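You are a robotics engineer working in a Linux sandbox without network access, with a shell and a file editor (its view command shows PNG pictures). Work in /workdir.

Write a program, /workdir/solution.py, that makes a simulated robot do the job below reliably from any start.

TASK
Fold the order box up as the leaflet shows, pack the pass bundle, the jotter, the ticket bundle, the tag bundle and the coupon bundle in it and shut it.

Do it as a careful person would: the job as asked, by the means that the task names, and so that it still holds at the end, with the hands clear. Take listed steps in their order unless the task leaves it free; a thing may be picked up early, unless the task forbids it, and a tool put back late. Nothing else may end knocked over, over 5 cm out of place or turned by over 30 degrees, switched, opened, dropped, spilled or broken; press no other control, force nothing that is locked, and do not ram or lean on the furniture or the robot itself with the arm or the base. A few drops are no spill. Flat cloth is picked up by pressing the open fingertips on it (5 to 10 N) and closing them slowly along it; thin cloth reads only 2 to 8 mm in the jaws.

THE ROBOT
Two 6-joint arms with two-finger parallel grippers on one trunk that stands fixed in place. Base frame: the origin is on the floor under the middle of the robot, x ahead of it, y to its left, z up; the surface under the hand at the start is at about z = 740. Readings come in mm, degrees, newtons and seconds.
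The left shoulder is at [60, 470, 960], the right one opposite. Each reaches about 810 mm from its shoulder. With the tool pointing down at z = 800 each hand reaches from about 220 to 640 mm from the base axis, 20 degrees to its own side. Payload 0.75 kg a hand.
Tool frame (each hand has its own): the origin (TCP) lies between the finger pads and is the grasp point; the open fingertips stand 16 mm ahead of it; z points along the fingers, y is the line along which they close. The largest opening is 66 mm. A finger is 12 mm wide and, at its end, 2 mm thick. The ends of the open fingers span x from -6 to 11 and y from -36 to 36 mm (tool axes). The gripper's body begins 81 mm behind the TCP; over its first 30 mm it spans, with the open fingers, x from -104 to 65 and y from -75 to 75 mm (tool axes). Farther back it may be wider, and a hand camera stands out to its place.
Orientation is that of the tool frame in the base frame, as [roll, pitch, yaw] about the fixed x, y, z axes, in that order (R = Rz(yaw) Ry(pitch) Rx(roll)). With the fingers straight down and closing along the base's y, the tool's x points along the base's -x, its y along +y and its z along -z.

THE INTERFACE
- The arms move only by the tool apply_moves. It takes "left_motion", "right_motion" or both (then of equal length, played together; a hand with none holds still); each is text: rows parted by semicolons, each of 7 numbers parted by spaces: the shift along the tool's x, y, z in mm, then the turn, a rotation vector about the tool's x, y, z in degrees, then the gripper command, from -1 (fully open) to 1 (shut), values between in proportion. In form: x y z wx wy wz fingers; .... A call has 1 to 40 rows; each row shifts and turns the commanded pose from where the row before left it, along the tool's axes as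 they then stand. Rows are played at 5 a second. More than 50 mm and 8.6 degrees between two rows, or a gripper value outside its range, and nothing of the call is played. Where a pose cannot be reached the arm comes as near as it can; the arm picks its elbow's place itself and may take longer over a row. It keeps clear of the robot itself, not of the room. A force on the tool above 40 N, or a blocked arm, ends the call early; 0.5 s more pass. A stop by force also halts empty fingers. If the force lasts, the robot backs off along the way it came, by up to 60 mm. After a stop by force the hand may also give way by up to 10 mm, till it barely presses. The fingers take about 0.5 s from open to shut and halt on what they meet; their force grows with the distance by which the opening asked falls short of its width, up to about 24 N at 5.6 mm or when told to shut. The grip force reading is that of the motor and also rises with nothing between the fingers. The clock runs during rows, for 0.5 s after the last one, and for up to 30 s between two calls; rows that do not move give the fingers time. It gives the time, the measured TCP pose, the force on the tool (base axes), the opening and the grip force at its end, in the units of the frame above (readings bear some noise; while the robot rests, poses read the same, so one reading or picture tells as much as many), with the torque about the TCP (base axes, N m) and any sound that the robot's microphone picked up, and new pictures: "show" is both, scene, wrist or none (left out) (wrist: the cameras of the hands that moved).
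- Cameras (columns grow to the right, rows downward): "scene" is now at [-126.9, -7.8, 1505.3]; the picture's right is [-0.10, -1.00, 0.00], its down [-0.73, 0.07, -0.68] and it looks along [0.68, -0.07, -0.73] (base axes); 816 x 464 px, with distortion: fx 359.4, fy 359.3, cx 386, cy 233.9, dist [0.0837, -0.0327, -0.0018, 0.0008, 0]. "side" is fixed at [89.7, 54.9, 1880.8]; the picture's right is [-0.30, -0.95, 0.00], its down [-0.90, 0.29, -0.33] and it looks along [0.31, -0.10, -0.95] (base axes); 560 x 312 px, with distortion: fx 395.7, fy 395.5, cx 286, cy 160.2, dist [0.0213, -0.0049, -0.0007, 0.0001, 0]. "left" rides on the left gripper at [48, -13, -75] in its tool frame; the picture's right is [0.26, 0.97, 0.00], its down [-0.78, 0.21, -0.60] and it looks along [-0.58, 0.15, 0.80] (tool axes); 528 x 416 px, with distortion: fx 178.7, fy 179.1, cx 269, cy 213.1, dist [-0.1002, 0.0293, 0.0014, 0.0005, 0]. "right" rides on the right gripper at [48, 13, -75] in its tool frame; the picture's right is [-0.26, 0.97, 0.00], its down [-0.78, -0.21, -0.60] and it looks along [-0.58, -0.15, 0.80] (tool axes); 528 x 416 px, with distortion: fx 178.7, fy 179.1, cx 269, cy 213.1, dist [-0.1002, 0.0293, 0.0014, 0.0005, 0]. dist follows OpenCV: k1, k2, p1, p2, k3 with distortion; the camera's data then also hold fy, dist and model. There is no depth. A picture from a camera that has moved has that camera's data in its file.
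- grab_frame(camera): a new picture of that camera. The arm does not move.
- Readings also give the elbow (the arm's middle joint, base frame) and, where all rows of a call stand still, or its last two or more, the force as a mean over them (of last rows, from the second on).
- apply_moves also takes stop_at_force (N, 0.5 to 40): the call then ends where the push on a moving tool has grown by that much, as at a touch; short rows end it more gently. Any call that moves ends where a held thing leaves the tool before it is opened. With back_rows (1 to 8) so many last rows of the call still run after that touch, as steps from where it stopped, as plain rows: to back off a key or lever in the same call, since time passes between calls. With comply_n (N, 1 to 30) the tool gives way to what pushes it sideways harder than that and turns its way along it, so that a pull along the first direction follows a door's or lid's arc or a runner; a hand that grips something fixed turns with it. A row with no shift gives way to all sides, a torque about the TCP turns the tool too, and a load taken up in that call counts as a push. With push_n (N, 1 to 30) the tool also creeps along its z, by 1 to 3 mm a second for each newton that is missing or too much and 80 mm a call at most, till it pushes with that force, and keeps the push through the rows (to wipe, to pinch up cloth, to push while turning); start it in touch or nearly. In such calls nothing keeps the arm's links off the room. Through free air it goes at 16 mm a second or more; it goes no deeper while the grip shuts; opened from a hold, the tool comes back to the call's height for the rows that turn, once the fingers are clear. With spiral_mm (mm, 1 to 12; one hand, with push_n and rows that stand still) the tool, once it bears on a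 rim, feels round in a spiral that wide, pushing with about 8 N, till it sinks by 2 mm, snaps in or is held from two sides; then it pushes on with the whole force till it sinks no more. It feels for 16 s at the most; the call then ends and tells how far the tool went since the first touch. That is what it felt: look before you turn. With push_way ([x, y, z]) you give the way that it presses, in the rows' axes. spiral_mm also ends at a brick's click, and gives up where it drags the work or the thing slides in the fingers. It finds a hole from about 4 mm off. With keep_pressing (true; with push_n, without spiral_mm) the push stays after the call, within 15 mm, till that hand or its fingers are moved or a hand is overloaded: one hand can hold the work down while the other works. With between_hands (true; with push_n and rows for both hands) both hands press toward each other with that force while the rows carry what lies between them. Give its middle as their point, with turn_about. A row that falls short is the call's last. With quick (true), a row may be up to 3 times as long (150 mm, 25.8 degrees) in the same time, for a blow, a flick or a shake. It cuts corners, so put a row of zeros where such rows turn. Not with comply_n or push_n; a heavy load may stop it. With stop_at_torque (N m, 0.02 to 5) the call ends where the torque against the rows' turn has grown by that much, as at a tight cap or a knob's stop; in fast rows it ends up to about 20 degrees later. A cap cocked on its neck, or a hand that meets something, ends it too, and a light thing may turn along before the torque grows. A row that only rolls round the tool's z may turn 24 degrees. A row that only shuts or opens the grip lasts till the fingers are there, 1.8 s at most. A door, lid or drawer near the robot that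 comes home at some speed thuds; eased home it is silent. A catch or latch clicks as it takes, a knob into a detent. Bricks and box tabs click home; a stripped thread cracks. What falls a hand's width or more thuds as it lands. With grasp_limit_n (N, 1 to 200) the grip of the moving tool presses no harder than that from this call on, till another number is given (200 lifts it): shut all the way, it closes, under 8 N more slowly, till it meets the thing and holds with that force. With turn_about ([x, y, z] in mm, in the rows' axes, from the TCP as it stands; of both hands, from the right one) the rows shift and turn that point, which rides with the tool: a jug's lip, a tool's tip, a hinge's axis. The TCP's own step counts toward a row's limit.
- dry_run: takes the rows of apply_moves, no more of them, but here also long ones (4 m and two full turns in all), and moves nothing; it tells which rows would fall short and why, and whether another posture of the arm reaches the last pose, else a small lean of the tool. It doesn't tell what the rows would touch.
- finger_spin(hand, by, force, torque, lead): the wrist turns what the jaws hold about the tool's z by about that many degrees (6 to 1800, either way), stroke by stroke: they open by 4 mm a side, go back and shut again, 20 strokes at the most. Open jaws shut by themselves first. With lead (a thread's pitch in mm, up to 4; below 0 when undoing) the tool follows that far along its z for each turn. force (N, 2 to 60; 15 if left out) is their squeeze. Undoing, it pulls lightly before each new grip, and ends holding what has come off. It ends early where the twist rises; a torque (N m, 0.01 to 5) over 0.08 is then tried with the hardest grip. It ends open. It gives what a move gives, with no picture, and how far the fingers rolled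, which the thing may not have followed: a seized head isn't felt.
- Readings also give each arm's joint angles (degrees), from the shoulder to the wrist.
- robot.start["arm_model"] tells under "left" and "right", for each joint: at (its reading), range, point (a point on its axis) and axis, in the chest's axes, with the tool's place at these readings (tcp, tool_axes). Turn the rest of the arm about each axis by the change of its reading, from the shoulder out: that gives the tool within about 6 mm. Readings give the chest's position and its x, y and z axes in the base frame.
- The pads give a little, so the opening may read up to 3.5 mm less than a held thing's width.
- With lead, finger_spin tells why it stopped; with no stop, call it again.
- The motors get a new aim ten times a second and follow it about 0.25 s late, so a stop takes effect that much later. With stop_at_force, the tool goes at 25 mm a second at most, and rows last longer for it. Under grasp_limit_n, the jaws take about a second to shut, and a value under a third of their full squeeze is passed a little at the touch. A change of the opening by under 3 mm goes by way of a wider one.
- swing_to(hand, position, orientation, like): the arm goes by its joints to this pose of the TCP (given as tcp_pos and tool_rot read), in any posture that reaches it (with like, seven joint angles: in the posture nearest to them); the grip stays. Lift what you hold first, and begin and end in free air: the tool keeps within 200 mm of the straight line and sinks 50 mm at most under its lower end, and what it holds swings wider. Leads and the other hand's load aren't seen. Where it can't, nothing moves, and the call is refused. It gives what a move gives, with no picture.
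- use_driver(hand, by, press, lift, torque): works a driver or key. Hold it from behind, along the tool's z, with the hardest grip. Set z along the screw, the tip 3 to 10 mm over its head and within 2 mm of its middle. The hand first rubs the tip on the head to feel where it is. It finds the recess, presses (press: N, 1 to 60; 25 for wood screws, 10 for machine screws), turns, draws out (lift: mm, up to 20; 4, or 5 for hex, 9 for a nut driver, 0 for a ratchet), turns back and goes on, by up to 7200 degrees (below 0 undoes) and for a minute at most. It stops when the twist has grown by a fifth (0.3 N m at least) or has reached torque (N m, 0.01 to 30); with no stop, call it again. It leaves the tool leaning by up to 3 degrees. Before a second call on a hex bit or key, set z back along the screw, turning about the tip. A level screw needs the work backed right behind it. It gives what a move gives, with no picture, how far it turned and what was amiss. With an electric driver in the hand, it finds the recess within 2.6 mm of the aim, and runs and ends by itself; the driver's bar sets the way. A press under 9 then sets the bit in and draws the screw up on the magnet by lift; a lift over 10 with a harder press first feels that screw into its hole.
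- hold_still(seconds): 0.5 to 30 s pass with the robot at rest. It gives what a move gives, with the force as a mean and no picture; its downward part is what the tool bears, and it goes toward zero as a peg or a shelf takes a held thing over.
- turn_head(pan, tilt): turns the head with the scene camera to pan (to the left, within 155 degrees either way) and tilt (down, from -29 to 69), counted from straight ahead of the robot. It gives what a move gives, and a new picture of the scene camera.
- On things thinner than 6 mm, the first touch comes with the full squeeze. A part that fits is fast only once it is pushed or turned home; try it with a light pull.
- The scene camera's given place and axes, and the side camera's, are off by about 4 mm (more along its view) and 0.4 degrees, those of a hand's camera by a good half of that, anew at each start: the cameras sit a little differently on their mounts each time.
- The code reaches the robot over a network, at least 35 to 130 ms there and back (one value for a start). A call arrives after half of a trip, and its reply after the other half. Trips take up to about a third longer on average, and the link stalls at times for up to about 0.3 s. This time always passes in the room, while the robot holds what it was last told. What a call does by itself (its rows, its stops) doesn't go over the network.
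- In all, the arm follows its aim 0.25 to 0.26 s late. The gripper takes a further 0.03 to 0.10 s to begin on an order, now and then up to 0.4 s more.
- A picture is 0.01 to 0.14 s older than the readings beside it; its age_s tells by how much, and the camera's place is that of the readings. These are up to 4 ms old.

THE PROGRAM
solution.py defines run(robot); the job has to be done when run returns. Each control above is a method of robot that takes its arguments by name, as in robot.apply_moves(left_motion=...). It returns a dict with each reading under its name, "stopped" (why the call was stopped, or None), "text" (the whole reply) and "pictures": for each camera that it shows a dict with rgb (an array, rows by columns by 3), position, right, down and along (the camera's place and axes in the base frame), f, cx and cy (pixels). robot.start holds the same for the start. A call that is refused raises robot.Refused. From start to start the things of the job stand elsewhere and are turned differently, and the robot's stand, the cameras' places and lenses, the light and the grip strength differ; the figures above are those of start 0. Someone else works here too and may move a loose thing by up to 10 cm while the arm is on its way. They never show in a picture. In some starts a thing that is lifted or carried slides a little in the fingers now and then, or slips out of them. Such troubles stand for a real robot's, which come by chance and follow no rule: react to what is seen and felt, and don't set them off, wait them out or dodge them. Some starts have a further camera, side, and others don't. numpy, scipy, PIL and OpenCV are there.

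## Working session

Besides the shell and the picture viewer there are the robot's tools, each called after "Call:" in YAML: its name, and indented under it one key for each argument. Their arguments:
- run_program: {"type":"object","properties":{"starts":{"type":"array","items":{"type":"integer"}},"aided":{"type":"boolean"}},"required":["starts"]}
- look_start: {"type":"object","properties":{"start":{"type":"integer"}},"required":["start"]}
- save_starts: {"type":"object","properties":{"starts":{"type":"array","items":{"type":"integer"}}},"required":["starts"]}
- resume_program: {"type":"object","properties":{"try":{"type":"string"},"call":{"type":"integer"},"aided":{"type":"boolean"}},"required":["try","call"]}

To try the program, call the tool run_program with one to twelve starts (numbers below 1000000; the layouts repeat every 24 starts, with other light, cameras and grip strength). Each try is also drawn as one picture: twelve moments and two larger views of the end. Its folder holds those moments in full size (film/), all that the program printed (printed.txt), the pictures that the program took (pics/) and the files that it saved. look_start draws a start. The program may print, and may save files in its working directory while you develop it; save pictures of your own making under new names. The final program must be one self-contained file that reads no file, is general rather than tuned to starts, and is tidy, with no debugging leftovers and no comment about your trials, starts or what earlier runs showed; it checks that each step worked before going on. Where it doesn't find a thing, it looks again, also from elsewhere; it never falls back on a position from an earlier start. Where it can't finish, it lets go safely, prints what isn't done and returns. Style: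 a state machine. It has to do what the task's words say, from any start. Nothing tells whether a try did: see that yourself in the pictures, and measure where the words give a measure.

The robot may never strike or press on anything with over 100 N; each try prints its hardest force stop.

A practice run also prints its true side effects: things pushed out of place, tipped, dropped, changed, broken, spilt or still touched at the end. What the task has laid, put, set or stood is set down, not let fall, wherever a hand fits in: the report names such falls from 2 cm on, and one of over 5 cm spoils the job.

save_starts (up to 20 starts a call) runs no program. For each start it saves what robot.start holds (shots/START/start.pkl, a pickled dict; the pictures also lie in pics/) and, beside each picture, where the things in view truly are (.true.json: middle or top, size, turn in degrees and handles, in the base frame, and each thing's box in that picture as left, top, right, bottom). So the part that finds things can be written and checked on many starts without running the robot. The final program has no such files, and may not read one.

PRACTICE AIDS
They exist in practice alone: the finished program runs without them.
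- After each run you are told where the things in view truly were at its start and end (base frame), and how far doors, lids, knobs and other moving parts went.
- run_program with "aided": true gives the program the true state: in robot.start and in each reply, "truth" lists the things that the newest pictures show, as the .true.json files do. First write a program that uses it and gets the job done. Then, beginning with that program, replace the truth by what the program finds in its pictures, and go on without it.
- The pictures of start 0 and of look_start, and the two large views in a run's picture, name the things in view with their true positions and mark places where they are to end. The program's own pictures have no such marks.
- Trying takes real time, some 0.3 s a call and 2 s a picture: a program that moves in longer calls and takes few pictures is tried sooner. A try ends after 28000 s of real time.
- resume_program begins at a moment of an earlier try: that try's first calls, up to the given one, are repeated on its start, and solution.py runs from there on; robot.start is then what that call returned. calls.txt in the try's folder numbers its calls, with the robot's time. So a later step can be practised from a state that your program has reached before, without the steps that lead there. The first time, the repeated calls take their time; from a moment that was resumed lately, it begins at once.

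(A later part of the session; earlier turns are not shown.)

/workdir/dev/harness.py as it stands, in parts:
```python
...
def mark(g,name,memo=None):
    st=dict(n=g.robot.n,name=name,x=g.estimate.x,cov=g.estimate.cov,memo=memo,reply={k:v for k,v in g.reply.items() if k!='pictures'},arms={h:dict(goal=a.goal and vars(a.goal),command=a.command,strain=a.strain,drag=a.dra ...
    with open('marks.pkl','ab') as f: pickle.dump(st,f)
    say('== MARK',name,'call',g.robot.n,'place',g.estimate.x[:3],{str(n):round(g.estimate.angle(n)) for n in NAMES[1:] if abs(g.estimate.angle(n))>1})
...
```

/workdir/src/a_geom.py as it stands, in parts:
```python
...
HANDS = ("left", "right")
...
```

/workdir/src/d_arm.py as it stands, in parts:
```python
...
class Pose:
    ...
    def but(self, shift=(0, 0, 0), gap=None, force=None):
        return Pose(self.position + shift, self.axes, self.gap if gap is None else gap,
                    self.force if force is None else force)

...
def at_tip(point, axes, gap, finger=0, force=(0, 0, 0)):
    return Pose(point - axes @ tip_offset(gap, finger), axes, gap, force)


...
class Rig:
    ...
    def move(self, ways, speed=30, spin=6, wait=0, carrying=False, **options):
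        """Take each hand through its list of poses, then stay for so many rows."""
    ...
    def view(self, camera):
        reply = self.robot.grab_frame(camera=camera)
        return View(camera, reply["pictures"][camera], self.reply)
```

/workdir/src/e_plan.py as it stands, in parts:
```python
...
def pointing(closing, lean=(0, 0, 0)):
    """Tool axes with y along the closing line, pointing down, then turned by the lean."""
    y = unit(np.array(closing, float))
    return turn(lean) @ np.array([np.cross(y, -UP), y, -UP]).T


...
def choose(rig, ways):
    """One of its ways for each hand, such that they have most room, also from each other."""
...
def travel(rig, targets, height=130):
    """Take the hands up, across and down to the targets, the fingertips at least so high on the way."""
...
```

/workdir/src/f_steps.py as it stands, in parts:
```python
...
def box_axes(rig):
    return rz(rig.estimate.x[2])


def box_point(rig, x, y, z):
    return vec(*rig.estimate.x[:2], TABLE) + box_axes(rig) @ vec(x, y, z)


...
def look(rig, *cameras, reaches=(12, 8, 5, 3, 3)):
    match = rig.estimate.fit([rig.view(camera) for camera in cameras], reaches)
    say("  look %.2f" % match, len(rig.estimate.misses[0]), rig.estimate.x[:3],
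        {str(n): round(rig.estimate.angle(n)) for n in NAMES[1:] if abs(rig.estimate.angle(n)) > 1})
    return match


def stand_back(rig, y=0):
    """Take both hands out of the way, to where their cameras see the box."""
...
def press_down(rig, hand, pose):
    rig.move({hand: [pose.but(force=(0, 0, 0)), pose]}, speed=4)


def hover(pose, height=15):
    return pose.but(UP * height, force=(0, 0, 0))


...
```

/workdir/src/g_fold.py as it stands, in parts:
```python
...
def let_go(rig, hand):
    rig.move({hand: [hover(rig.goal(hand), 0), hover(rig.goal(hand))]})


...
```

```bash
cd /workdir && cat src/d_arm.py src/e_plan.py
```

```text
# ------------------------------------------------------------------ moving

STIFFNESS = vec(1.0, 5.0, 3.5, 1.4, 1.8, 1.0)        # N m per degree
SAG = vec(0, 0.14, 0.14, 0.45, 0.45, 0)              # degrees per N m of weight
FRICTION = vec(0.14, 0.22, 0.12, 0.13, 0.13, 0.1)    # degrees of lag
LOAD_FRICTION = vec(0.08, 0.08, 0.08, 0.08, 0.08, 0)  # further degrees per N m


class Trouble(Exception):
    """A step did not work out."""


class Stopped(Trouble):
    """The robot cut a move short."""


class Pose:
    """A true tool pose, with the opening and the force that the fingertips are to exert."""

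    def __init__(self, position, axes, gap, force=(0, 0, 0)):
        self.position = np.array(position, float)
        self.axes = axes
        self.gap = gap
        self.force = np.array(force, float)

    def but(self, shift=(0, 0, 0), gap=None, force=None):
        return Pose(self.position + shift, self.axes, self.gap if gap is None else gap,
                    self.force if force is None else force)

    def toward(self, other, t):
        axes = self.axes @ turn(rotvec(self.axes.T @ other.axes) * t)
        mix = lambda a, b: a + (b - a) * t
        return Pose(mix(self.position, other.position), axes, mix(self.gap, other.gap),
                    mix(self.force, other.force))

    def tip(self, finger=0):
        return self.position + self.axes @ tip_offset(self.gap, finger)


def tip_offset(gap, finger):
    """The end of a finger's pad (finger: -1, 1, or 0 for the middle) in the tool frame."""
    return vec(3, finger * gap / 2, FINGER_TIP)


def at_tip(point, axes, gap, finger=0, force=(0, 0, 0)):
    return Pose(point - axes @ tip_offset(gap, finger), axes, gap, force)


def weight_torques(hand, q):
    position, tool, points, axes = chain(hand, q)
    masses = [(1, 0.8, points[1] * 0.35 + points[2] * 0.65), (2, 0.32, points[2] * 0.65 + points[3] * 0.35),
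              (3, 0.41, points[2] * 0.17 + points[3] * 0.83), (4, 0.115, points[3] + tool[:, 2] * 45),
              (5, 0.6, position + tool @ vec(-8, 0, -100))]
    torques = np.zeros(6)
    for link, mass, centre in masses:
        torques[:link + 1] += (np.cross(centre - points, -0.00981 * mass * UP) * axes).sum(1)[:link + 1]
    return torques


class Arm:
    """Turns wanted true poses into rows, making up for sag, friction and give."""

    def __init__(self, hand, estimate):
        self.hand = hand
        self.estimate = estimate
        self.goal = self.command = self.strain = None
        self.drag = np.zeros(6)

    def aim(self, pose):
        """The pose to command so that the tool comes to the wanted one."""
        q = self.estimate.reading(self.hand, pose.position, pose.axes)
        position, tool, points, axes = chain(self.hand, q)
        levers = position + tool[:, 2] * FINGER_TIP - points
        push = (np.cross(levers, pose.force) * axes).sum(1) / 1000
        weight = weight_torques(self.hand, q)
        strain = q + push / STIFFNESS
        if self.strain is not None:
            self.drag = np.clip(self.drag + (strain - self.strain) / 0.15, -1, 1)
        self.strain = strain
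        lag = self.drag * (FRICTION + LOAD_FRICTION * abs(push - weight))
        return chain(self.hand, strain - SAG * weight + lag)[:2]

    def restart(self, pose):
        """Take the arm to be at rest in this pose."""
        self.strain, self.drag = None, np.zeros(6)
        self.command, self.goal = self.aim(pose), pose

    def row(self, pose):
        """A row toward the pose, and whether it gets there."""
        target, start = Pose(*self.aim(pose), 0), Pose(*self.command, 0)
        count = 1 + int(max(np.linalg.norm(target.position - start.position) / 49,
                            np.linalg.norm(rotvec(start.axes.T @ target.axes)) / 8.4))
        step = start.toward(target, 1 / count)
        self.command, self.goal = (step.position, step.axes), pose
        return np.r_[(step.position - start.position) @ start.axes, rotvec(start.axes.T @ step.axes),
                     np.clip(1 - 2 * pose.gap / WIDEST, -1, 1)], count == 1

    def route(self, poses, speed, spin):
        """The poses with steps filled in between them."""
        route, before = [], self.goal
        for pose in poses:
            count = 1 + int(max(np.linalg.norm(pose.position - before.position) / speed,
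                                np.linalg.norm(rotvec(before.axes.T @ pose.axes)) / spin,
                                np.linalg.norm(pose.force - before.force) / 6) - 1e-6)
            route += [before.toward(pose, k / count) for k in range(1, count + 1)]
            before = pose
        return route


class Rig:
    """The robot with its two arms, its cameras and what they have shown."""

    def __init__(self, robot):
        self.robot = robot
        self.reply = robot.start
        self.estimate = Estimate()
        self.arms = {hand: Arm(hand, self.estimate) for hand in HANDS}
        self.heard = ""

    def note(self, reply):
        self.reply = reply
        self.heard += reply["text"]
        return reply

    def now(self, hand):
        """The tool's true pose, from the newest reading."""
        joints = joint_angles(hand, *read_pose(self.reply, hand))
        return Pose(*self.estimate.arm(hand, joints)[:2], self.reply[hand + "_finger_gap"])

    def goal(self, hand):
        return self.arms[hand].goal

    def swing(self, hand, pose):
        """Go to a pose in free air by the joints, which also tells where the command stands."""
        arm = self.arms[hand]
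        arm.restart(pose.but(gap=self.reply[hand + "_finger_gap"]))
        position, axes = arm.command
        like = np.insert(joint_angles(hand, position, axes), 2, 0)
        if hand == "left":
            like *= (-1, 1, 1, 1, -1, 1, -1)
        orientation = Rotation.from_matrix(axes).as_euler("xyz", degrees=True)
        self.note(self.robot.swing_to(hand=hand, position=position.tolist(),
                                      orientation=orientation.tolist(), like=like.tolist()))

    def move(self, ways, speed=30, spin=6, wait=0, carrying=False, **options):
        """Take each hand through its list of poses, then stay for so many rows."""
        routes = {hand: self.arms[hand].route(poses, speed, spin) for hand, poses in ways.items()}
        for hand, route in routes.items():
            if min(reach_margin(hand, *chain(hand, self.estimate.reading(hand, p.position, p.axes))[:2])
                   for p in route) < 0.5:
                raise Trouble("a pose is out of the %s hand's reach" % hand)
        done, length = 0, max(map(len, routes.values())) + wait
        while done < length:
            texts, reached = {hand: [] for hand in routes}, []
            while done < length and len(reached) < 40:
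                rows = {hand: self.arms[hand].row(route[min(done, len(route) - 1)]) for hand, route in routes.items()}
                for hand, (row, _) in rows.items():
                    texts[hand].append(" ".join("%.4f" % v for v in row))
                done += all(there for _, there in rows.values())
                reached.append(done)
            reply = self.note(self.robot.apply_moves(
                **{hand + "_motion": ";".join(rows) for hand, rows in texts.items()}, **options))
            stop = reply["stopped"] or ("out of reach" if "out of reach" in reply["text"] else "")
            if stop:
                for hand in routes:
                    self.arms[hand].restart(self.now(hand))
                if carrying or "left the tool" not in stop:
                    raise Stopped(stop)
                row = re.search(r"row (\d+)", stop)
                done = min(reached[int(row[1]) - 1] if row else done, length - 1)

    def view(self, camera):
        reply = self.robot.grab_frame(camera=camera)
        return View(camera, reply["pictures"][camera], self.reply)


# ---------------------------------------------------------- choosing poses

SIDE_OF = {"left": 1, "right": -1}
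OTHER = {"left": "right", "right": "left"}
PLATE_X, PLATE_Z = 185.0, 846.0       # the robot's own deck, with the margin that it keeps
LEAFLET_X = 598.0


def pointing(closing, lean=(0, 0, 0)):
    """Tool axes with y along the closing line, pointing down, then turned by the lean."""
    y = unit(np.array(closing, float))
    return turn(lean) @ np.array([np.cross(y, -UP), y, -UP]).T


def heading(hand, point):
    d = point - SHOULDER[hand]
    return np.arctan2(d[1], d[0]) / RAD


def leaning(direction, lean):
    """Tool axes with the fingers pointing down and, by the lean, along the direction."""
    return rz(direction) @ ry(-lean) @ DOWN


def resting_on(point, axes, gap, force):
    """The pose in which the lowest corner of the fingertips lies level with the point."""
    return at_tip(point + UP * 5 * abs(axes[2, 0]), axes, gap, 0, (0, 0, -force))


def looking(hand, target, distance, tilt, direction, roll=0):
    """A pose from which the hand's camera sees the target just beside the fingers."""
    axes = leaning(direction, tilt) @ rz(roll)
    sight = axes @ unit(vec(-0.2, 0.08 * SIDE_OF[hand], 1))
    eye = target - sight * distance
    return Pose(eye - axes @ vec(48, -13 * SIDE_OF[hand], -75), axes, WIDEST)


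def spheres_of(poses, fingers=True):
    """The gripper's spheres in the room for each of the poses."""
    every = []
    for pose in poses:
        local = np.vstack([hand_spheres(pose.gap), (45, 0, -90, 23)])
        local = local[local[:, 2] < (99 if fingers else -60)]
        every.append(np.c_[pose.position + local[:, :3] @ pose.axes.T, local[:, 3]])
    return np.vstack(every)


def gap_between(a, b):
    return (cdist(a[:, :3], b[:, :3]) - a[:, 3:] - b[:, 3]).min()


def card_spheres(frames):
    return np.vstack([np.c_[origin + PANELS[name].grid @ axes.T, np.full(len(PANELS[name].grid), 2)]
                      for name, (axes, origin) in frames.items()])


def ease(hand, poses, obstacles):
    """The least room (in mm, reach counted alike) that the gripper's body has along the poses."""
    body = spheres_of(poses, fingers=False)
    x, _, z, radius = body.T
    deck = np.hypot(np.maximum(x - PLATE_X, 0), np.maximum(z - PLATE_Z, 0)) - radius
    leaflet = (LEAFLET_X + 0.55 * (z - TABLE) - x) * 0.87 - radius
    reach = min(reach_margin(hand, pose.position, pose.axes) for pose in poses)
    return min(deck.min(), leaflet.min(), (z - TABLE - radius).min(), gap_between(body, obstacles), 3 * reach - 9)


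def ranked(rig, hand, ways, enough=20):
    """(score, poses) for each way, given as (cost, poses); the best first."""
    obstacles = card_spheres(rig.estimate.frames())
    scored = [(min(ease(hand, poses, obstacles), enough) - cost, poses) for cost, poses in ways]
    return sorted(scored, key=lambda pair: -pair[0])


def choose(rig, ways):
    """One of its ways for each hand, such that they have most room, also from each other."""
    best = {hand: ranked(rig, hand, options)[:12] for hand, options in ways.items()}
    for hand, options in best.items():
        if options[0][0] < -12:
            raise Trouble("the %s hand has no room" % hand)
    if len(best) == 1:
        say("  choose", {h: round(o[0][0]) for h, o in best.items()})
        return {hand: options[0][1] for hand, options in best.items()}
    shapes = {hand: [spheres_of(poses) for _, poses in options] for hand, options in best.items()}
    pairs = [(left[0] + right[0] + 2 * min(gap_between(a, b), 25), left[1], right[1], left[0], right[0], gap_between(a, b))
             for left, a in zip(best["left"], shapes["left"]) for right, b in zip(best["right"], shapes["right"])]
    _, left, right, *rest = max(pairs, key=lambda pair: pair[0])
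    say("  choose", vec(*rest))
    return {"left": left, "right": right}


def within_reach(hand, pose):
    """The pose, drawn toward the shoulder if the arm would have to stretch for it."""
    wrist = pose.position - pose.axes[:, 2] * HAND - SHOULDER[hand]
    return pose.but(-unit(wrist * (1, 1, 0)) * max(np.linalg.norm(wrist) - 590, 0))


def transit(hand, start, end):
    """Poses along the straight line, with the tool turning as the joints would turn it."""
    a, b = (joint_angles(hand, pose.position, pose.axes) for pose in (start, end))
    count = 1 + int(abs(b - a).max() / 30)
    between = [Pose(start.position + (end.position - start.position) * t, chain(hand, a + (b - a) * t)[1], end.gap)
               for t in np.arange(1, count) / count]
    return [within_reach(hand, pose) for pose in between] + [end]


def travel(rig, targets, height=130):
    """Take the hands up, across and down to the targets, the fingertips at least so high on the way."""
    def above(hand, pose):
        return within_reach(hand, pose.but(UP * max(TABLE + height - pose.tip()[2], 0), force=(0, 0, 0)))
    ways = {}
    for hand, target in targets.items():
        start = above(hand, rig.goal(hand))
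        ways[hand] = [start, *transit(hand, start, above(hand, target)), target]
    rig.move(ways, speed=40, spin=8)
```

```bash
cd /workdir && cat src/f_steps.py src/g_fold.py; cat dev/e11.py dev/harness.py dev/b.py dev/o.sh dev/m.py
```

```text
# ------------------------------------------------------------ common moves

WORK_PLACE = vec(405, 15, 0)
CREASE = 0.004 / 176        # N m per degree for each mm of a crease
SET_FROM, SET_SHARE = 12, 0.55


def rest_pose(hand):
    return Pose((330, SIDE_OF[hand] * 430, 1020), DOWN, WIDEST)


def box_axes(rig):
    return rz(rig.estimate.x[2])


def box_point(rig, x, y, z):
    return vec(*rig.estimate.x[:2], TABLE) + box_axes(rig) @ vec(x, y, z)


def calibrate(rig):
    estimate = rig.estimate
    for hand in HANDS:
        rig.swing(hand, rest_pose(hand))
    view = rig.view("scene")
    estimate.x[PLACE], match = find_blank(estimate, view)
    say("blank", estimate.x[PLACE], match, estimate.fit([view]))
    for hand in HANDS:
        for k, (x, y, distance, tilt, swivel, roll) in enumerate((
                (0, 90, 330, 10, 0, 0), (-40, 120, 230, 5, 0, 70), (40, 120, 230, 5, 0, -70),
                (0, 110, 230, 35, 30, 0), (-60, 60, 230, 30, -35, 0))):
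            target = box_point(rig, x, y if hand == "left" else -y - 60, 0)
            pose = looking(hand, target, distance, tilt, heading(hand, target) + swivel, roll)
            rig.move({hand: [pose]}, wait=1)
            match = estimate.fit([rig.view(hand)], (24, 16, 10, 5, 3, 3) if k < 2 else (12, 8, 5, 3, 3))
            say("  fit %.2f" % match, len(estimate.misses[0]), estimate.x[ARM[hand]], estimate.x[MOUNT[hand]][:3])
        rig.move({hand: [rest_pose(hand)]})


def look(rig, *cameras, reaches=(12, 8, 5, 3, 3)):
    match = rig.estimate.fit([rig.view(camera) for camera in cameras], reaches)
    say("  look %.2f" % match, len(rig.estimate.misses[0]), rig.estimate.x[:3],
        {str(n): round(rig.estimate.angle(n)) for n in NAMES[1:] if abs(rig.estimate.angle(n)) > 1})
    return match


def stand_back(rig, y=0):
    """Take both hands out of the way, to where their cameras see the box."""
    poses = {}
    for hand in HANDS:
        target = box_point(rig, 0, y + 70 * SIDE_OF[hand], 0)
        poses[hand] = looking(hand, target, 290, 25, heading(hand, target) - 15 * SIDE_OF[hand])
    travel(rig, poses)


def hinge_frame(rig, name, along):
    """A point on the crease, and the directions outward, along the crease and up off the parent."""
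    panel = PANELS[name]
    axes, origin = rig.estimate.frames()[panel.parent]
    axis = axes @ panel.axis
    return origin + axes @ (panel.hinge + abs(panel.axis) * along), np.cross(axes[:, 2], axis), axis, axes[:, 2]


def holds(rig, hand, spots, force=20):
    """Ways to press the open fingertips on the flat card at one of the spots (cost, x, y)."""
    ways = []
    for cost, x, y in spots:
        point = box_point(rig, x, y, CARD)
        for lean in (10, 20, 30, 38):
            for swivel in (0, -20, 20, -40, 40):
                pose = resting_on(point, leaning(heading(hand, point) + swivel, lean), 56, force)
                ways.append((cost + abs(lean - 20) / 5 + abs(swivel) / 15, [pose]))
    return ways


def press_down(rig, hand, pose):
    rig.move({hand: [pose.but(force=(0, 0, 0)), pose]}, speed=4)


def hover(pose, height=15):
    return pose.but(UP * height, force=(0, 0, 0))


def pinches(rig, name, along, width, inset=6.0):
    """Ways to stand one fingertip behind the crease, pinch the flat panel's edge with the other and tip it up."""
    hinge, out, axis, _ = hinge_frame(rig, name, along)
    span = width + inset

    def way(flip, pitch):
        foot = hinge - out * inset + UP * (CARD / 2 + 5 * abs(np.sin(pitch * RAD)))

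        def pose(tilt, gap, force=0, height=0):
            axes = turn(axis * tilt) @ pointing(out * flip, out * pitch)
            return at_tip(foot + UP * height, axes, min(gap, WIDEST), -flip, (0, 0, -force))
        return [pose(-2.2, span + 5, 19), pose(-2.2, span - 7, 19).but(out * 3), pose(36, span - 7, 19).but(out * 1.5),
                pose(36, span + 7, 5), pose(36, span + 7, 0, 20)]

    return [(abs(pitch) / 3, way(flip, pitch)) for flip in (1, -1) for pitch in (0, 8, -8, 16, -16)]


def pinch_up(rig, hand, name, along, width):
    poses = choose(rig, {hand: pinches(rig, name, along, width)})[hand]
    travel(rig, {hand: hover(poses[0])})
    press_down(rig, hand, poses[0])
    rig.move({hand: poses[1:2]}, wait=1)
    rig.move({hand: poses[2:3]})
    rig.move({hand: poses[3:]})
    rig.estimate.suppose(name, 14, 10)
    rig.estimate.loosen(3, 1.5)


def sweeps(rig, name, along, width, length, end, overlap=11):
    """Ways to carry a raised panel over with the pad of the outer finger."""
    hinge, out, axis, up = hinge_frame(rig, name, along)
    start = rig.estimate.angle(name)

    def way(flip, pitch):
        axes = pointing(out * flip, out * pitch)
        poses = []
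        for angle in np.linspace(start, end, 2 + int((end - start) / 9)):
            radial, inward = (turn(axis * angle) @ v for v in (out, up))
            strain = angle - max(start, SET_SHARE * (angle - SET_FROM))
            force = inward * 1000 * CREASE * length * strain / (width - overlap / 2)
            force -= radial * np.interp(angle, (50, 90), (4, 0))
            point = hinge - inward * CARD / 2
            point += radial * width - up * overlap if angle < 90 else radial * (width - overlap)
            point[2] = max(point[2], TABLE + 1.5 + 5 * abs(axes[2, 0]))
            poses.append(at_tip(point, axes, WIDEST, flip, force))
        return [poses[0].but(out * 6, force=(0, 0, 0))] + poses

    return [(abs(pitch) / 4, way(flip, pitch)) for flip in (1, -1) for pitch in (0, 10, -10, 20, -20, 30, -30)]


def slide_box(rig, place, spots=((0, 120), (0, -200)), press=9):
    """Press a fingertip of each hand on the flat card and slide the box over the table to the place."""
    estimate = rig.estimate
    start = estimate.x[PLACE].copy()
    count = 2 + int(max(np.linalg.norm((place - start)[:2]) / 10, abs(place - start)[2] / 2.5))
    places = [start + (place - start) * t for t in np.linspace(0, 1, count)]
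    options = {}
    for hand, spot in zip(HANDS, spots):
        points = [vec(*p[:2], TABLE) + rz(p[2]) @ vec(*spot, CARD) for p in places]
        drag = unit(points[-1] - points[0]) * press * 0.6
        options[hand] = []
        for lean in (10, 20, 30, 38):
            poses = [resting_on(point, leaning(heading(hand, np.mean(points, 0)), lean), 0, press) for point in points]
            options[hand].append((lean / 5, poses[:1] + [pose.but(force=pose.force + drag) for pose in poses]))
    ways = choose(rig, options)
    travel(rig, {hand: hover(poses[0]) for hand, poses in ways.items()})
    rig.move({hand: [hover(poses[0], 0), poses[0]] for hand, poses in ways.items()}, speed=4)
    rig.move({hand: poses[1:] for hand, poses in ways.items()})
    lags = {hand: (poses[-1].position - rig.now(hand).position) * (1, 1, 0) for hand, poses in ways.items()}
    rig.move({hand: [poses[-1].but(lags[hand])] for hand, poses in ways.items()}, speed=4)
    rig.move({hand: [poses[-1].but(force=(0, 0, -press)), hover(poses[-1], 0), hover(poses[-1])]
              for hand, poses in ways.items()})
    estimate.x[PLACE] = place
    estimate.loosen(8, 3)
    stand_back(rig)
    look(rig, "scene", *HANDS, reaches=(16, 10, 5, 3, 3))


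# ------------------------------------------------------------------ folding

HOLD_SPOTS = {hand: [(0, 0, 55 * s), (1, -20, 70 * s), (2, 0, 110 * s)] for hand, s in SIDE_OF.items()}


def take_places(rig, ways, there=False):
    """Bring each hand down to the first pose of its way."""
    if not there:
        travel(rig, {hand: hover(poses[0]) for hand, poses in ways.items()})
    rig.move({hand: [hover(poses[0], 0), poses[0]] for hand, poses in ways.items()}, speed=4)


def let_go(rig, hand):
    rig.move({hand: [hover(rig.goal(hand), 0), hover(rig.goal(hand))]})


def fold_over(rig, hand, name, along, width, length, peak, spots, dwell=8):
    """Fold a raised panel over to the peak angle and hold it there till the crease has set."""
    holder = OTHER[hand]
    ways = choose(rig, {hand: sweeps(rig, name, along, width, length, peak), holder: holds(rig, holder, spots)})
    take_places(rig, ways)
    poses = ways[hand]
    rig.move({hand: poses[1:]}, speed=8, wait=int(5 * dwell))
    rig.view(hand)
    rest = (SET_SHARE + 0.09 * (dwell > 0)) * (peak - SET_FROM)
    back = int(len(poses) * max(rest - 25, 0) / peak)
    rig.move({hand: [pose.but(force=(0, 0, 0)) for pose in poses[back:][::-1]]}, speed=10)
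    let_go(rig, holder)
    rig.estimate.suppose(name, rest, 6)
    rig.estimate.loosen(3, 1.5)


def ear_turns(rig, side, end, peak, radius=36):
    """Ways to take an ear between the fingers from above and turn it about its crease."""
    box = box_axes(rig)
    start = rig.estimate.angle(("ear", side, end))
    hinge = box_point(rig, side * (SIDE_X + 1), end * EAR_Y, 22)

    def way(flip, pitch, lean):
        def pose(angle, gap):
            turned = box @ rz(side * end * angle)
            axes = ry(-lean) @ turned @ pointing((flip, 0, 0), (pitch, 0, 0))
            return at_tip(hinge + turned @ vec(0, end * radius, 0), axes, gap)
        return [pose(start, 36), *[pose(angle, 0) for angle in np.linspace(start, peak, 12)],
                pose(110, 0), pose(84, 0), pose(84, 24)]

    return [(abs(pitch) / 3 + lean, way(flip, pitch, lean))
            for flip in (1, -1) for pitch in (0, 10, -10) for lean in (0, 3, 6)]


def turn_ear(rig, hand, side, end, peak=148):
    holder = OTHER[hand]
    ways = choose(rig, {hand: ear_turns(rig, side, end, peak), holder: holds(rig, holder, HOLD_SPOTS[holder])})
    poses = ways[hand]
    travel(rig, {hand: hover(poses[0], 45), holder: hover(ways[holder][0])})
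    take_places(rig, ways, True)
    rig.move({hand: poses[1:2]}, wait=2)
    rig.move({hand: poses[2:7]}, spin=7)
    rig.view(hand)
    rig.move({hand: poses[7:-3]}, spin=7, wait=25)
    rig.view(hand)
    rig.move({hand: poses[-3:-1]}, spin=7)
    rig.move({hand: [poses[-1], hover(poses[-1], 45)]}, speed=15)
    let_go(rig, holder)
    rig.estimate.suppose(("ear", side, end), 83, 8)
    rig.estimate.loosen(3, 1.5)


def front_rolls(rig, start):
    """Ways to scoop the front wall up, roll the inner wall over and squeeze it home."""
    box = box_axes(rig)

    def way(flip, pitch):
        def pose(y, z, tilt, gap, push=0, down=0):
            axes = box @ rx(-tilt) @ pointing((0, flip, 0), (0, pitch, 0))
            return at_tip(box_point(rig, 0, y, z), axes, gap, -flip, box @ vec(0, -push, -down))
        return [pose(start + 12, 5, 40, 0), pose(start - 12, 5, 40, 0), pose(172, 25, 40, 0, 1), pose(158, 48, 40, 0, 2),
                pose(135, 68, 42, 0, 2), pose(108, 79, 46, 0, 2), pose(86, 80, 50, 58, 2), pose(59, 78, 50, 52, 5),
                pose(54, 66, 37, 49, 4), pose(51, 53, 24, 46, 3, 3), pose(53, 37, 12, 41, 3, 7), pose(61, 23, 3, 32, 2, 10),
                pose(71, 15, 0, 22, 2, 10), pose(88, 14, 0, 0, 1, 3), pose(88, 8, 0, 0, 1, 16), pose(74, 14, 0, 30)]

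    return [(abs(pitch) / 3, way(flip, pitch)) for flip in (1, -1) for pitch in (0, 10, -10)]
VERBOSE=False
def experiment(g,st):
    global VERBOSE
    E=g.estimate
    Q=choose(g,{'left':front_rolls(g,195)})['left']
    travel(g,{'left':hover(Q[0])},60)
    g.move({'left':Q[:7]},speed=7); VERBOSE=True
    g.move({'left':Q[7:12]},speed=5); g.view('right')
    g.move({'left':Q[12:14]},speed=3,wait=8); g.view('right'); g.move({'left':Q[14:15]},wait=5,grasp_limit_n=8); g.view('left')
    g.move({'left':[Q[15],hover(Q[15],60)]},speed=8,grasp_limit_n=200); g.view('right')
    VERBOSE=False
    let_go(g,'right')
    for n in ('front','top','inner',('side',1),('side',-1),('ear',1,1),('ear',-1,1)): E.suppose(n,90,2)
    E.loosen(4,2); stand_back(g); look(g,'scene',*HANDS); mark(g,'front')
import builtins, pickle, base64, traceback
np.set_printoptions(precision=1,suppress=True,linewidth=200)
def say(*a):
    with open('out.txt','a') as f: builtins.print(*a,file=f)
VERBOSE=True
class Logged:
    def __init__(s,robot): s.r=robot; s.start=robot.start; s.Refused=robot.Refused; s.n=0; s.rig=None; s.last=robot.start; s.truth={}
    def __getattr__(s,name):
        fn=getattr(s.r,name)
        def call(**kw):
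            r=fn(**kw); s.n+=1
            if 'left_tcp_pos' in r: s.last=r
            d={k:v for k,v in {**s.last,**r}.items() if k!='pictures'}; d['n']=s.n; d['cams']={}; d['call']=name
            for c,p in (r.get('pictures') or {}).items():
                cv2.imwrite('c%03d_%s.png'%(s.n,c),p['rgb'][...,::-1]); d['cams'][c]={k:v for k,v in p.items() if k!='rgb'}
            g=s.rig; d['x']=g.estimate.x.copy()
            if d['cams']: d['cov']=g.estimate.cov.astype(np.float32)
            d['goal']={h:a.goal and vars(a.goal) for h,a in g.arms.items()}; d['cmd']={h:a.command for h,a in g.arms.items()}
            with open('log.pkl','ab') as f: pickle.dump(d,f)
            extra=[l[:200] for l in r['text'].split('\n') if not l.startswith(('t:','left_','right_','chest','head','left joints','right joints','stopped'))]
            if name!='grab_frame' and (VERBOSE or r['stopped'] or extra):
              for h in HANDS:
                if h+'_motion' in kw or kw.get('hand')==h:
                    p,R,_=g.estimate.arm(h,joint_angles(h,*read_pose(r,h))); go=g.arms[h].goal; B=rz(g.estimate.x[2]); o=vec(*g.estimate.x[:2],TABLE)
                    if go: say(s.n,'t%.0f'%r['t'],h[0],'tip',(p+R@tip_offset(0,0)-o)@B,'err',(p-go.position)@B,'%.1f'%np.linalg.norm(rotvec(R@go.axes.T)),'F',np.array(r[h+'_wrist_force'])@B,'gap',r[h+'_finger_gap'],r[h+'_grip_force'],(r['stopped'] or '')[:70],extra or '')
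            if r.get('pictures') and 'truth' in r and (VERBOSE or 'scene' in r['pictures']):
                t=r['truth']; th={x['name']:x for x in (t['things'] if isinstance(t,dict) else t)}; s.truth.update(th); b=th.get('order box')
                say('   TRUTH',s.n,list(d['cams']),b and (b['centre'],wrap(b['yaw']+180),b['tilt']),{n[10:].replace('right','near').replace('left','far'):x['now'] for n,x in th.items() if 'now' in x and abs(x['now'])>0.5})
            return r
        return call
def mark(g,name,memo=None):
    st=dict(n=g.robot.n,name=name,x=g.estimate.x,cov=g.estimate.cov,memo=memo,reply={k:v for k,v in g.reply.items() if k!='pictures'},arms={h:dict(goal=a.goal and vars(a.goal),command=a.command,strain=a.strain,drag=a.drag) for h,a in g.arms.items()})
    with open('marks.pkl','ab') as f: pickle.dump(st,f)
    say('== MARK',name,'call',g.robot.n,'place',g.estimate.x[:3],{str(n):round(g.estimate.angle(n)) for n in NAMES[1:] if abs(g.estimate.angle(n))>1})
def restore(g):
    st=pickle.loads(base64.b64decode(RESUME)); g.robot.n=st['n']; g.estimate.x=st['x']; g.estimate.cov=st['cov']; g.reply=g.robot.last=st['reply']
    for h,a in st['arms'].items():
        vars(g.arms[h]).update(a); g.arms[h].goal=a['goal'] and Pose(**a['goal'])
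    return st
def run(robot):
    L=Logged(robot); g=Rig(L); L.rig=g
    st=restore(g) if RESUME else None
    try: experiment(g,st)
    except Exception: say(traceback.format_exc()[-900:])
def clearance(pl,pr):
    S=[]
    for p in (pl,pr):
        l=np.vstack([hand_spheres(p.gap),(50,0,-80,26)]); S.append(np.c_[p.position+l[:,:3]@p.axes.T,l[:,3]])
    return (np.linalg.norm(S[0][:,None,:3]-S[1][None,:,:3],axis=2)-S[0][:,3:]-S[1][:,3]).min()
#!/usr/bin/env python3
"b.py EXP.py [run markname]"
import sys,glob,os,base64; sys.path.insert(0,'/workdir/dev')
from v import *
res=None
if len(sys.argv)>2:
    d=rundir(sys.argv[2]); ms=[]
    with open(d+'/marks.pkl','rb') as f:
        while True:
            try: ms.append(pickle.load(f))
            except EOFError: break
    m=[m for m in ms if m['name']==sys.argv[3] or str(m['n'])==sys.argv[3]][-1]; res=base64.b64encode(pickle.dumps(m)).decode(); print('resume',os.path.basename(d),m['n'])
src=''.join(open(f).read() for f in sorted(glob.glob('/workdir/src/[a-y]_*.py')))+'RESUME=%r\n'%(res,)+open('/workdir/dev/harness.py').read()+open('/workdir/dev/'+sys.argv[1]).read()
compile(src,'solution.py','exec')
open('/workdir/solution.py','w').write(src)
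#!/bin/bash
d=$(ls -d /workdir/runs/* | tail -1); [ -n "$1" ] && d=$(ls -d /workdir/runs/$1* | head -1); echo $d; cut -c1-250 $d/out.txt
#!/usr/bin/env python3
"""m.py RUN name1 name2 ... : montage; scene pics are cropped"""
import sys,glob,os
from PIL import Image, ImageDraw
run=sys.argv[1]
d=sorted(glob.glob(f'/workdir/runs/{int(run):03d}_*'))[0] if run.isdigit() else run
crop=(230,130,610,400); ims=[]; cols=3; S=(528,416)
for n in sys.argv[2:]:
    if n.startswith('crop='): crop=tuple(map(int,n[5:].split(','))); continue
    if n.startswith('cols='): cols=int(n[5:]); continue
    if n.startswith('size='): S=tuple(map(int,n[5:].split(','))); continue
    k=n.rstrip('slrd'); 
    for ch in n[len(k):]:
        cam={'s':'scene','l':'left','r':'right','d':'side'}[ch]
        f=(glob.glob(f'{d}/**/c{int(k):03d}_{cam}.png',recursive=True)+['none'])[0]
        if not os.path.exists(f): print('no',f); continue
        im=Image.open(f).convert('RGB')
        if cam=='scene': im=im.crop(crop)
        elif cam in('left','right'): im=im.rotate(180)
        im=im.resize(S,Image.LANCZOS).point(lambda v:int(255*(v/255)**0.8))
        ImageDraw.Draw(im).text((3,3),f'{k} {cam}',fill=(255,0,0)); ims.append(im)
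W=Image.new('RGB',(S[0]*min(cols,len(ims)),S[1]*((len(ims)+cols-1)//cols)))
for i,im in enumerate(ims): W.paste(im,(i%cols*S[0],i//cols*S[1]))
W.save('/workdir/pics/m.png')
```

```bash
cd /workdir && cat dev/e8.py dev/e9.py dev/e10.py dev/e12.py; cat dev/v.py dev/w.py; ls runs | tail -15; dev/o.sh
```

```text
VERBOSE=False
def experiment(g,st):
    E=g.estimate
    if not st:
        calibrate(g); mark(g,'cal')
    for i in range(3):
        if np.linalg.norm(E.x[:2]-WORK_PLACE[:2])<8 and abs(E.x[2])<2: break
        slide_box(g,WORK_PLACE)
    mark(g,'placed')
    for name,hand,al,w in ((('side',NEAR),'right',-55,51.1),(('side',FAR),'left',55,51.1),(('wing',NEAR),'right',-245,43.4),(('wing',FAR),'right',-245,43.4),('flap','right',0,43.3),('top','left',0,55.9)):
        pinch_up(g,hand,name,al,w); say(name,'gap',g.robot.last[hand+'_finger_gap'])
        if name=='top': E.suppose('inner',7,6)
        stand_back(g,0 if name[0]=='side' or name=='top' else -120); look(g,'scene',hand)
VERBOSE=False
def experiment(g,st):
    global VERBOSE
    E=g.estimate
    for s,hand,al in ((NEAR,'right',-55),(FAR,'left',55)):
        name=('side',s)
        pinch_up(g,hand,name,al,51.1); stand_back(g); look(g,'scene',hand)
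        fold_over(g,hand,name,al,51.1,176,150,HOLD_SPOTS[OTHER[hand]]); stand_back(g); look(g,'scene',*HANDS)
    mark(g,'sides')
    for hand,e in (('left',FRONT),('right',BACK)):
        for s in (NEAR,FAR):
            VERBOSE=(s==NEAR and e==FRONT)
            tuck_ear(g,hand,s,e); stand_back(g); look(g,'scene',*HANDS)
    mark(g,'ears')
VERBOSE=False
def experiment(g,st):
    global VERBOSE
    E=g.estimate
    for s in (NEAR,FAR):
        for e in (FRONT,BACK): E.suppose(('ear',s,e),-4,6)
    slide_box(g,vec(392,5,0)); mark(g,'sides2')
    for hand,e in (('left',FRONT),('right',BACK)):
        for s in (NEAR,FAR):
            VERBOSE=(s==NEAR and e==FRONT)
            turn_ear(g,hand,s,e); stand_back(g); look(g,'scene',*HANDS)
    mark(g,'ears')
def experiment(g,st):
    say(g.arms['left'].command[0], Rotation.from_matrix(g.arms['left'].command[1]).as_euler('xyz',degrees=True))
    for m in ("0 0 0 0 0 0 0","0 0 900 0 0 0 0","-900 0 0 0 0 0 0"):
        r=g.robot.r.dry_run(left_motion=m); say({k:v for k,v in r.items() if k!='pictures'})
import json,pickle,glob,sys,time
from PIL import Image
for _f in ('a_geom','b_box','c_vision'): exec(compile(open('/workdir/src/%s.py'%_f).read(),_f,'exec'))
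np.set_printoptions(precision=1,suppress=True,linewidth=200)
def truth(s):
    th={}
    for c in ['scene','left','right','side']:
        try: d=json.load(open(f'/workdir/shots/{s}/pics/000_{c}.true.json'))
        except Exception as e: continue
        for t in d['things']: th[t['name']]=t
    return th
def rundir(n):
    if str(n).isdigit(): return sorted(glob.glob(f'/workdir/runs/{int(n):03d}_*'))[0]
    if ':' in n: a,b=n.split(':'); return f'/workdir/runs/{int(a):03d}_start{b}'
    return n
def loadlog(n):
    out={}
    with open(rundir(n)+'/log.pkl','rb') as f:
        while True:
            try: d=pickle.load(f); out[d['n']]=d
            except EOFError: break
    return out
def logview(n,d,cam):
    c=dict(d['cams'][cam]); c['rgb']=np.array(Image.open(rundir(n)+'/c%03d_%s.png'%(d['n'],cam)).convert('RGB')); return View(cam,c,d)
def startview(s,cam):
    st=pickle.load(open('/workdir/shots/%d/start.pkl'%s,'rb')); return View(cam,st['pictures'][cam],st)
def overlay(E,v,k=2):
    im=cv2.resize(v.rgb,None,fx=k,fy=k,interpolation=cv2.INTER_CUBIC)
    pn,loc,px,ac=E.outline(v,E.x,np.zeros(6),3); off,f=E.edge_offsets(v,px,ac,3)
    for p,o,g in zip(px,off,f): cv2.circle(im,tuple(int(a*k+k/2) for a in p),1,(0,255,0) if g and abs(o)<1.5 else (255,0,0),-1)
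    return im
"offline: whole src with a fake rig"
import glob,sys,pickle,time
def say(*a): print(*a)
for _f in sorted(glob.glob('/workdir/src/[a-y]_*.py')): exec(compile(open(_f).read(),_f,'exec'))
np.set_printoptions(precision=1,suppress=True,linewidth=200)
class Stop(Exception): pass
class Fake:
    def __init__(s,place,**ang):
        s.estimate=Estimate(); s.estimate.x[PLACE]=place
021_start2
022_start2
023_start2
024_start2
025_start2
026_start2
027_start2
028_start2
029_start2
030_start2
031_start2
032_start2
033_start2
034_start2
035_start2
/workdir/runs/035_start2
  choose {'left': 20}
169 t342 l tip [-8.1 76.  16.8] err [-8.  -1.1 -5.4] 0.6 F [-2.5  3.   4.6] gap 32.1 0.9  
   TRUTH 170 ['right'] ([400.0, 8.0, 741.0], 1.0, 0) {'inner wall': 60.6, 'front wall': 88.3, 'wall top': 89.7, 'near back ear': 81.5, 'near front ear': 89.5, 'far front ear': 89.5, 'far back ear': 84.2, 'near side': 89.2}
171 t345 l tip [-7.5 84.5 14.3] err [-7.4 -3.6  0.3] 0.8 F [ 1.2 -3.7  1.9] gap 8.4 18.9  
   TRUTH 172 ['right'] ([400.0, 7.0, 741.0], 0.0, 0) {'inner wall': 110.1, 'front wall': 90.0, 'wall top': 70.0, 'near back ear': 81.5, 'near front ear': 89.6, 'far front ear': 89.6, 'far back ear': 84.2, 'near side': 88.3}
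173 t347 l tip [-7.1 84.4 13.8] err [-7.1 -3.6  5.8] 0.7 F [-6.   4.8 25.9] gap 8.4 19.0  
   TRUTH 174 ['left'] ([400.0, 7.0, 741.0], 0.0, 0) {'inner wall': 105.5, 'front wall': 90.0, 'wall top': 74.8, 'near back ear': 81.4, 'near front ear': 89.6, 'far front ear': 89.6, 'far back ear': 84.2, 'near side': 88.6}
175 t350 l tip [ 0.6 92.3 71.3] err [ 0.5  3.2 -2.7] 0.5 F [-0.5 -0.1 -4.3] gap 29.6 0.0  
   TRUTH 176 ['right'] ([400.0, 7.0, 741.0], 0.0, 0) {'wall top': 75.3, 'near back ear': 81.4, 'inner wall': 103.6, 'front wall': 89.6, 'far front ear': 89.6, 'far back ear': 84.2, 'near front ear': 89.6, 'near side': 88.6}
   TRUTH 179 ['scene'] ([400.0, 7.0, 741.0], 0.0, 0) {'wall top': 75.3, 'near back ear': 81.4, 'near front ear': 89.6, 'front wall': 89.6, 'inner wall': 103.6, 'far back ear': 84.2, 'far front ear': 89.6}
  look 0.93 722 [397.5   3.9   0.1] {'front': 91, 'top': 90, 'inner': 90, "('side', -1)": 89, "('ear', -1, 1)": 87, "('ear', -1, -1)": 77, "('side', 1)": 90, "('ear', 1, 1)": 86, "('ear', 1, -1)": 84}
== MARK front call 181 place [397.5   3.9   0.1] {'front': 91, 'top': 90, 'inner': 90, "('side', -1)": 89, "('ear', -1, 1)": 87, "('ear', -1, -1)": 77, "('side', 1)": 90, "('ear', 1, 1)": 86, "('ear', 1, -1)": 84}
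```

View /workdir/start0/pics/000_scene.png

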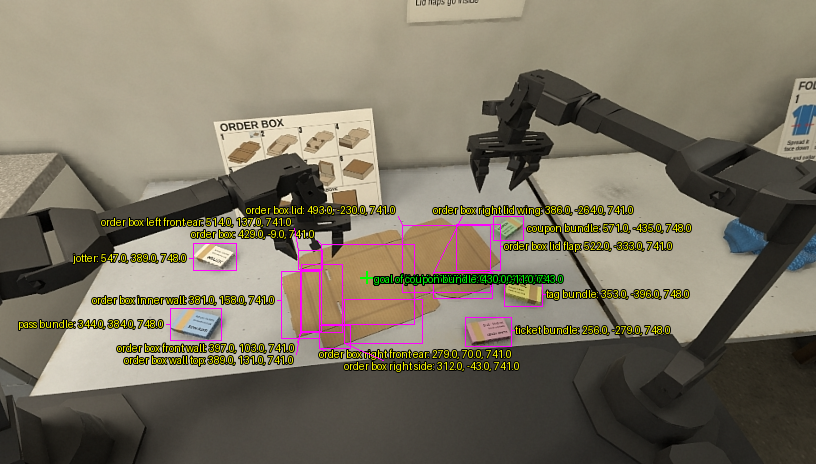

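```bash
cd /workdir && python3 dev/m.py 35 174l 176r 179s 180l 181r 172r && ls runs/035_start2 runs/035_start2/film | head -50; cat runs/035_start2/printed.txt | tail -20
```

```text
runs/035_start2:
c170_right.png
c172_right.png
c174_left.png
c176_right.png
c179_scene.png
c180_left.png
c181_right.png
calls.txt
film
film.png
log.pkl
marks.pkl
out.txt
pics
printed.txt
solution.py

runs/035_start2/film:
00_325s.png
01_325s.png
02_345s.png
03_345s.png
04_345s.png
05_345s.png
06_355s.png
07_355s.png
08_355s.png
09_355s.png
10_355s.png
11_355s.png
```

View /workdir/pics/m.png

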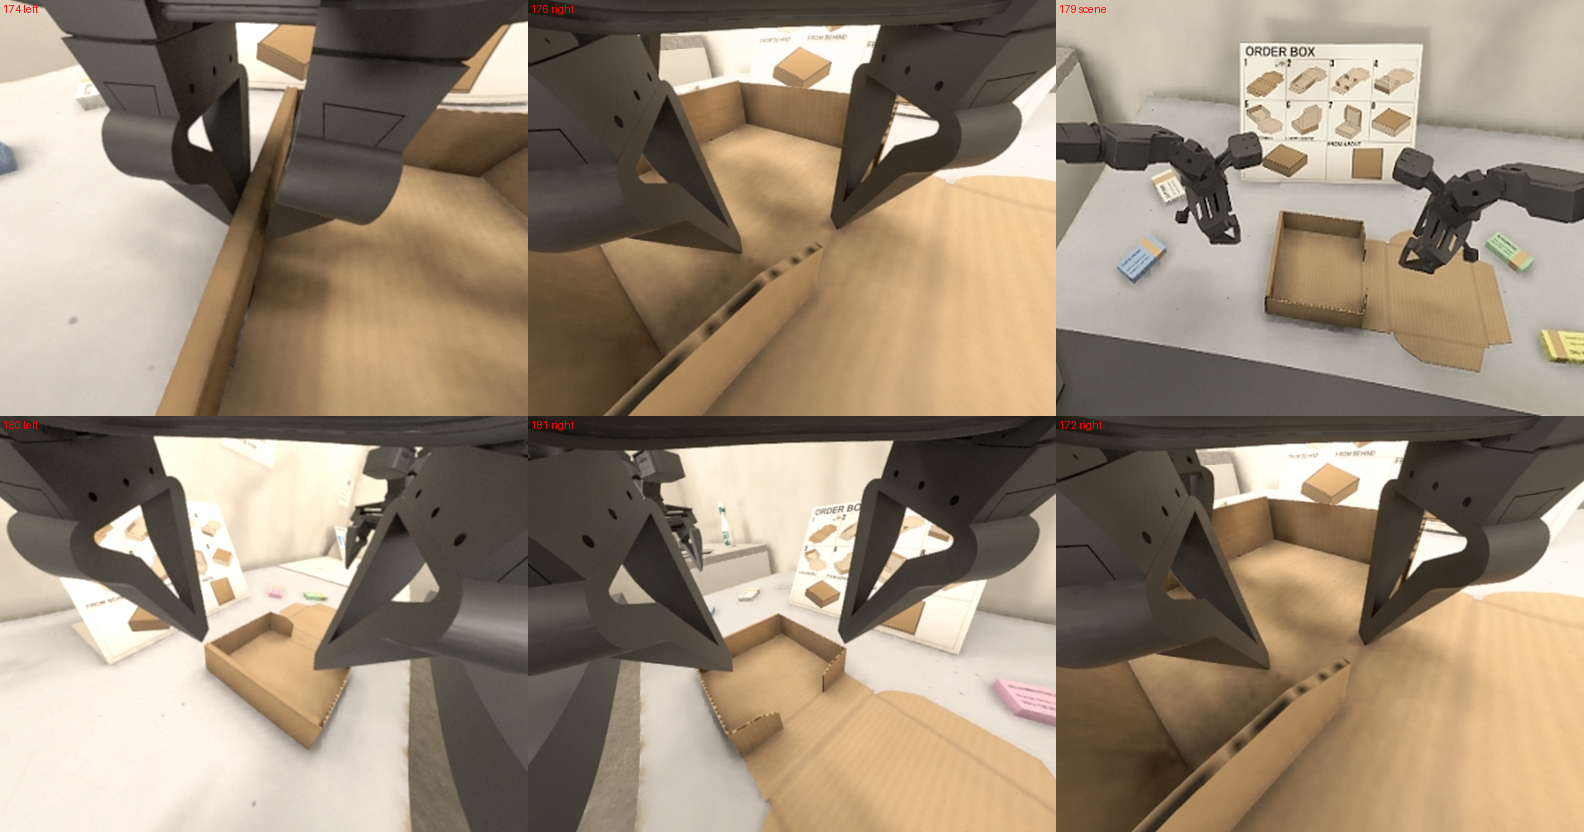

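```bash
cd /workdir && cat > dev/e13.py <<'EOF'
VERBOSE=True
def experiment(g,st):
    E=g.estimate
    box=box_axes(g)
    def way(flip,pitch,f): 
        ax=box@pointing((flip,0,0),(0,pitch,0))
        return (abs(pitch)/3,[at_tip(box_point(g,0,87,54),ax,60,0,(0,0,-f))])
    P=choose(g,{'left':[way(f,p,8) for f in (1,-1) for p in (0,10,-10)]})['left'][0]
    travel(g,{'left':hover(P)})
    press_down(g,'left',P); g.view('left')
    for f in (14,20,28):
        g.move({'left':[P.but(force=(0,0,-f))]},wait=2); g.view('right')
    let_go(g,'left'); g.view('right')
    stand_back(g); look(g,'scene',*HANDS); mark(g,'seated')
EOF
python3 dev/b.py e13.py 35 front
```

```text
resume 035_start2 181
```

Call:
resume_program:
  try: "035_start2"
  call: 181
  aided: true

```text
start 2: the program ran to its end; ended at 368 s after 15 calls; force stops 0; side effects: none; picture: runs/036_start2/film.png
truly, at the start (base frame, mm): order box middle [411.0, 80.0, 741.0], turned -172.0 degrees; pass bundle middle [373.0, 376.0, 748.0], turned -28.0 degrees; order box inside top [411.0, 78.0, 743.0], turned -172.0 degrees; jotter middle [561.0, 384.0, 748.0], turned 42.0 degrees; ticket bundle middle [626.0, -300.0, 748.0], turned -62.0 degrees; tag bundle middle [332.0, -444.0, 748.0], turned 96.0 degrees; coupon bundle middle [509.0, -386.0, 748.0], turned -136.0 degrees; order box right lid wing middle [332.0, -166.0, 741.0], turned to 0.0 degrees (shut 90.0, open 0.0); order box right front ear middle [274.0, 180.0, 741.0], turned to -0.0 degrees (shut 90.0, open 0.0); order box right back ear middle [306.0, -52.0, 741.0], turned to 0.0 degrees (shut 90.0, open 0.0); order box right side middle [289.0, 63.0, 741.0], turned to 0.0 degrees (shut 90.0, open 0.0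); order box front wall middle [394.0, 196.0, 741.0], turned to -0.0 degrees (shut 90.0, open 0.0); order box lid middle [442.0, -147.0, 741.0], turned to 0.0 degrees (shut 90.0, open 0.0); order box wall top middle [390.0, 225.0, 741.0], turned to -0.0 degrees (shut 90.0, open 0.0); order box back wall middle [427.0, -36.0, 741.0], turned to -0.0 degrees (shut 90.0, open 0.0); order box inner wall middle [387.0, 253.0, 741.0], turned to -0.0 degrees (shut 90.0, open 0.0)
truly, at the end (base frame, mm): order box middle [400.0, 8.0, 742.0], turned -180.0 degrees; pass bundle middle [373.0, 376.0, 748.0], turned -28.0 degrees; order box inside top [400.0, 6.0, 743.0], turned -180.0 degrees; jotter middle [561.0, 384.0, 748.0], turned 42.0 degrees; ticket bundle middle [626.0, -300.0, 748.0], turned -62.0 degrees; tag bundle middle [332.0, -444.0, 748.0], turned 96.0 degrees; coupon bundle middle [509.0, -386.0, 748.0], turned -136.0 degrees; order box wall top middle [399.0, 96.0, 793.0], turned to 89.9 degrees (shut 90.0, open 0.0); order box right back ear middle [332.0, -85.0, 767.0], turned to 81.4 degrees (shut 90.0, open 0.0); order box right front ear middle [332.0, 96.0, 767.0], turned to 89.6 degrees (shut 90.0, open 0.0); order box front wall middle [399.0, 100.0, 767.0], turned to 89.4 degrees (shut 90.0, open 0.0); order box inner wall middle [399.0, 92.0, 767.0], turned to 89.3 degrees (shut 90.0, open 0.0); order box back wall middle [401.0, -110.0, 742.0], turned to -0.1 degrees (shut 90.0, open 0.0); order box lid middle [401.0, -222.0, 741.0], turned to 0.1 degrees (shut 90.0, open 0.0); order box left back ear middle [469.0, -83.0, 767.0], turned to 84.2 degrees (shut 90.0, open 0.0); order box left front ear middle [467.0, 97.0, 767.0], turned to 89.6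 degrees (shut 90.0, open 0.0)
truly, parts that move: order box right lid wing turns from 90 (shut) to 0 (open) degrees: 0 at the start, 0 to 0 on the way, 0 at the end; order box right front ear turns from 90 (shut) to 0 (open) degrees: -0 at the start, -0 to 89.9 on the way, 89.6 at the end; order box right back ear turns from 90 (shut) to 0 (open) degrees: 0 at the start, 0 to 81.5 on the way, 81.4 at the end; order box right side turns from 90 (shut) to 0 (open) degrees: 0 at the start, 0 to 89.2 on the way, 89.2 at the end; order box front wall turns from 90 (shut) to 0 (open) degrees: -0 at the start, -0 to 90 on the way, 89.4 at the end; order box lid turns from 90 (shut) to 0 (open) degrees: 0 at the start, -0.1 to 0.1 on the way, 0.1 at the end; order box wall top turns from 90 (shut) to 0 (open) degrees: -0 at the start, -0 to 89.9 on the way, 89.9 at the end; order box back wall turns from 90 (shut) to 0 (open) degrees: -0 at the start, -1.2 to 0.2 on the way, -0.1 at the end
```

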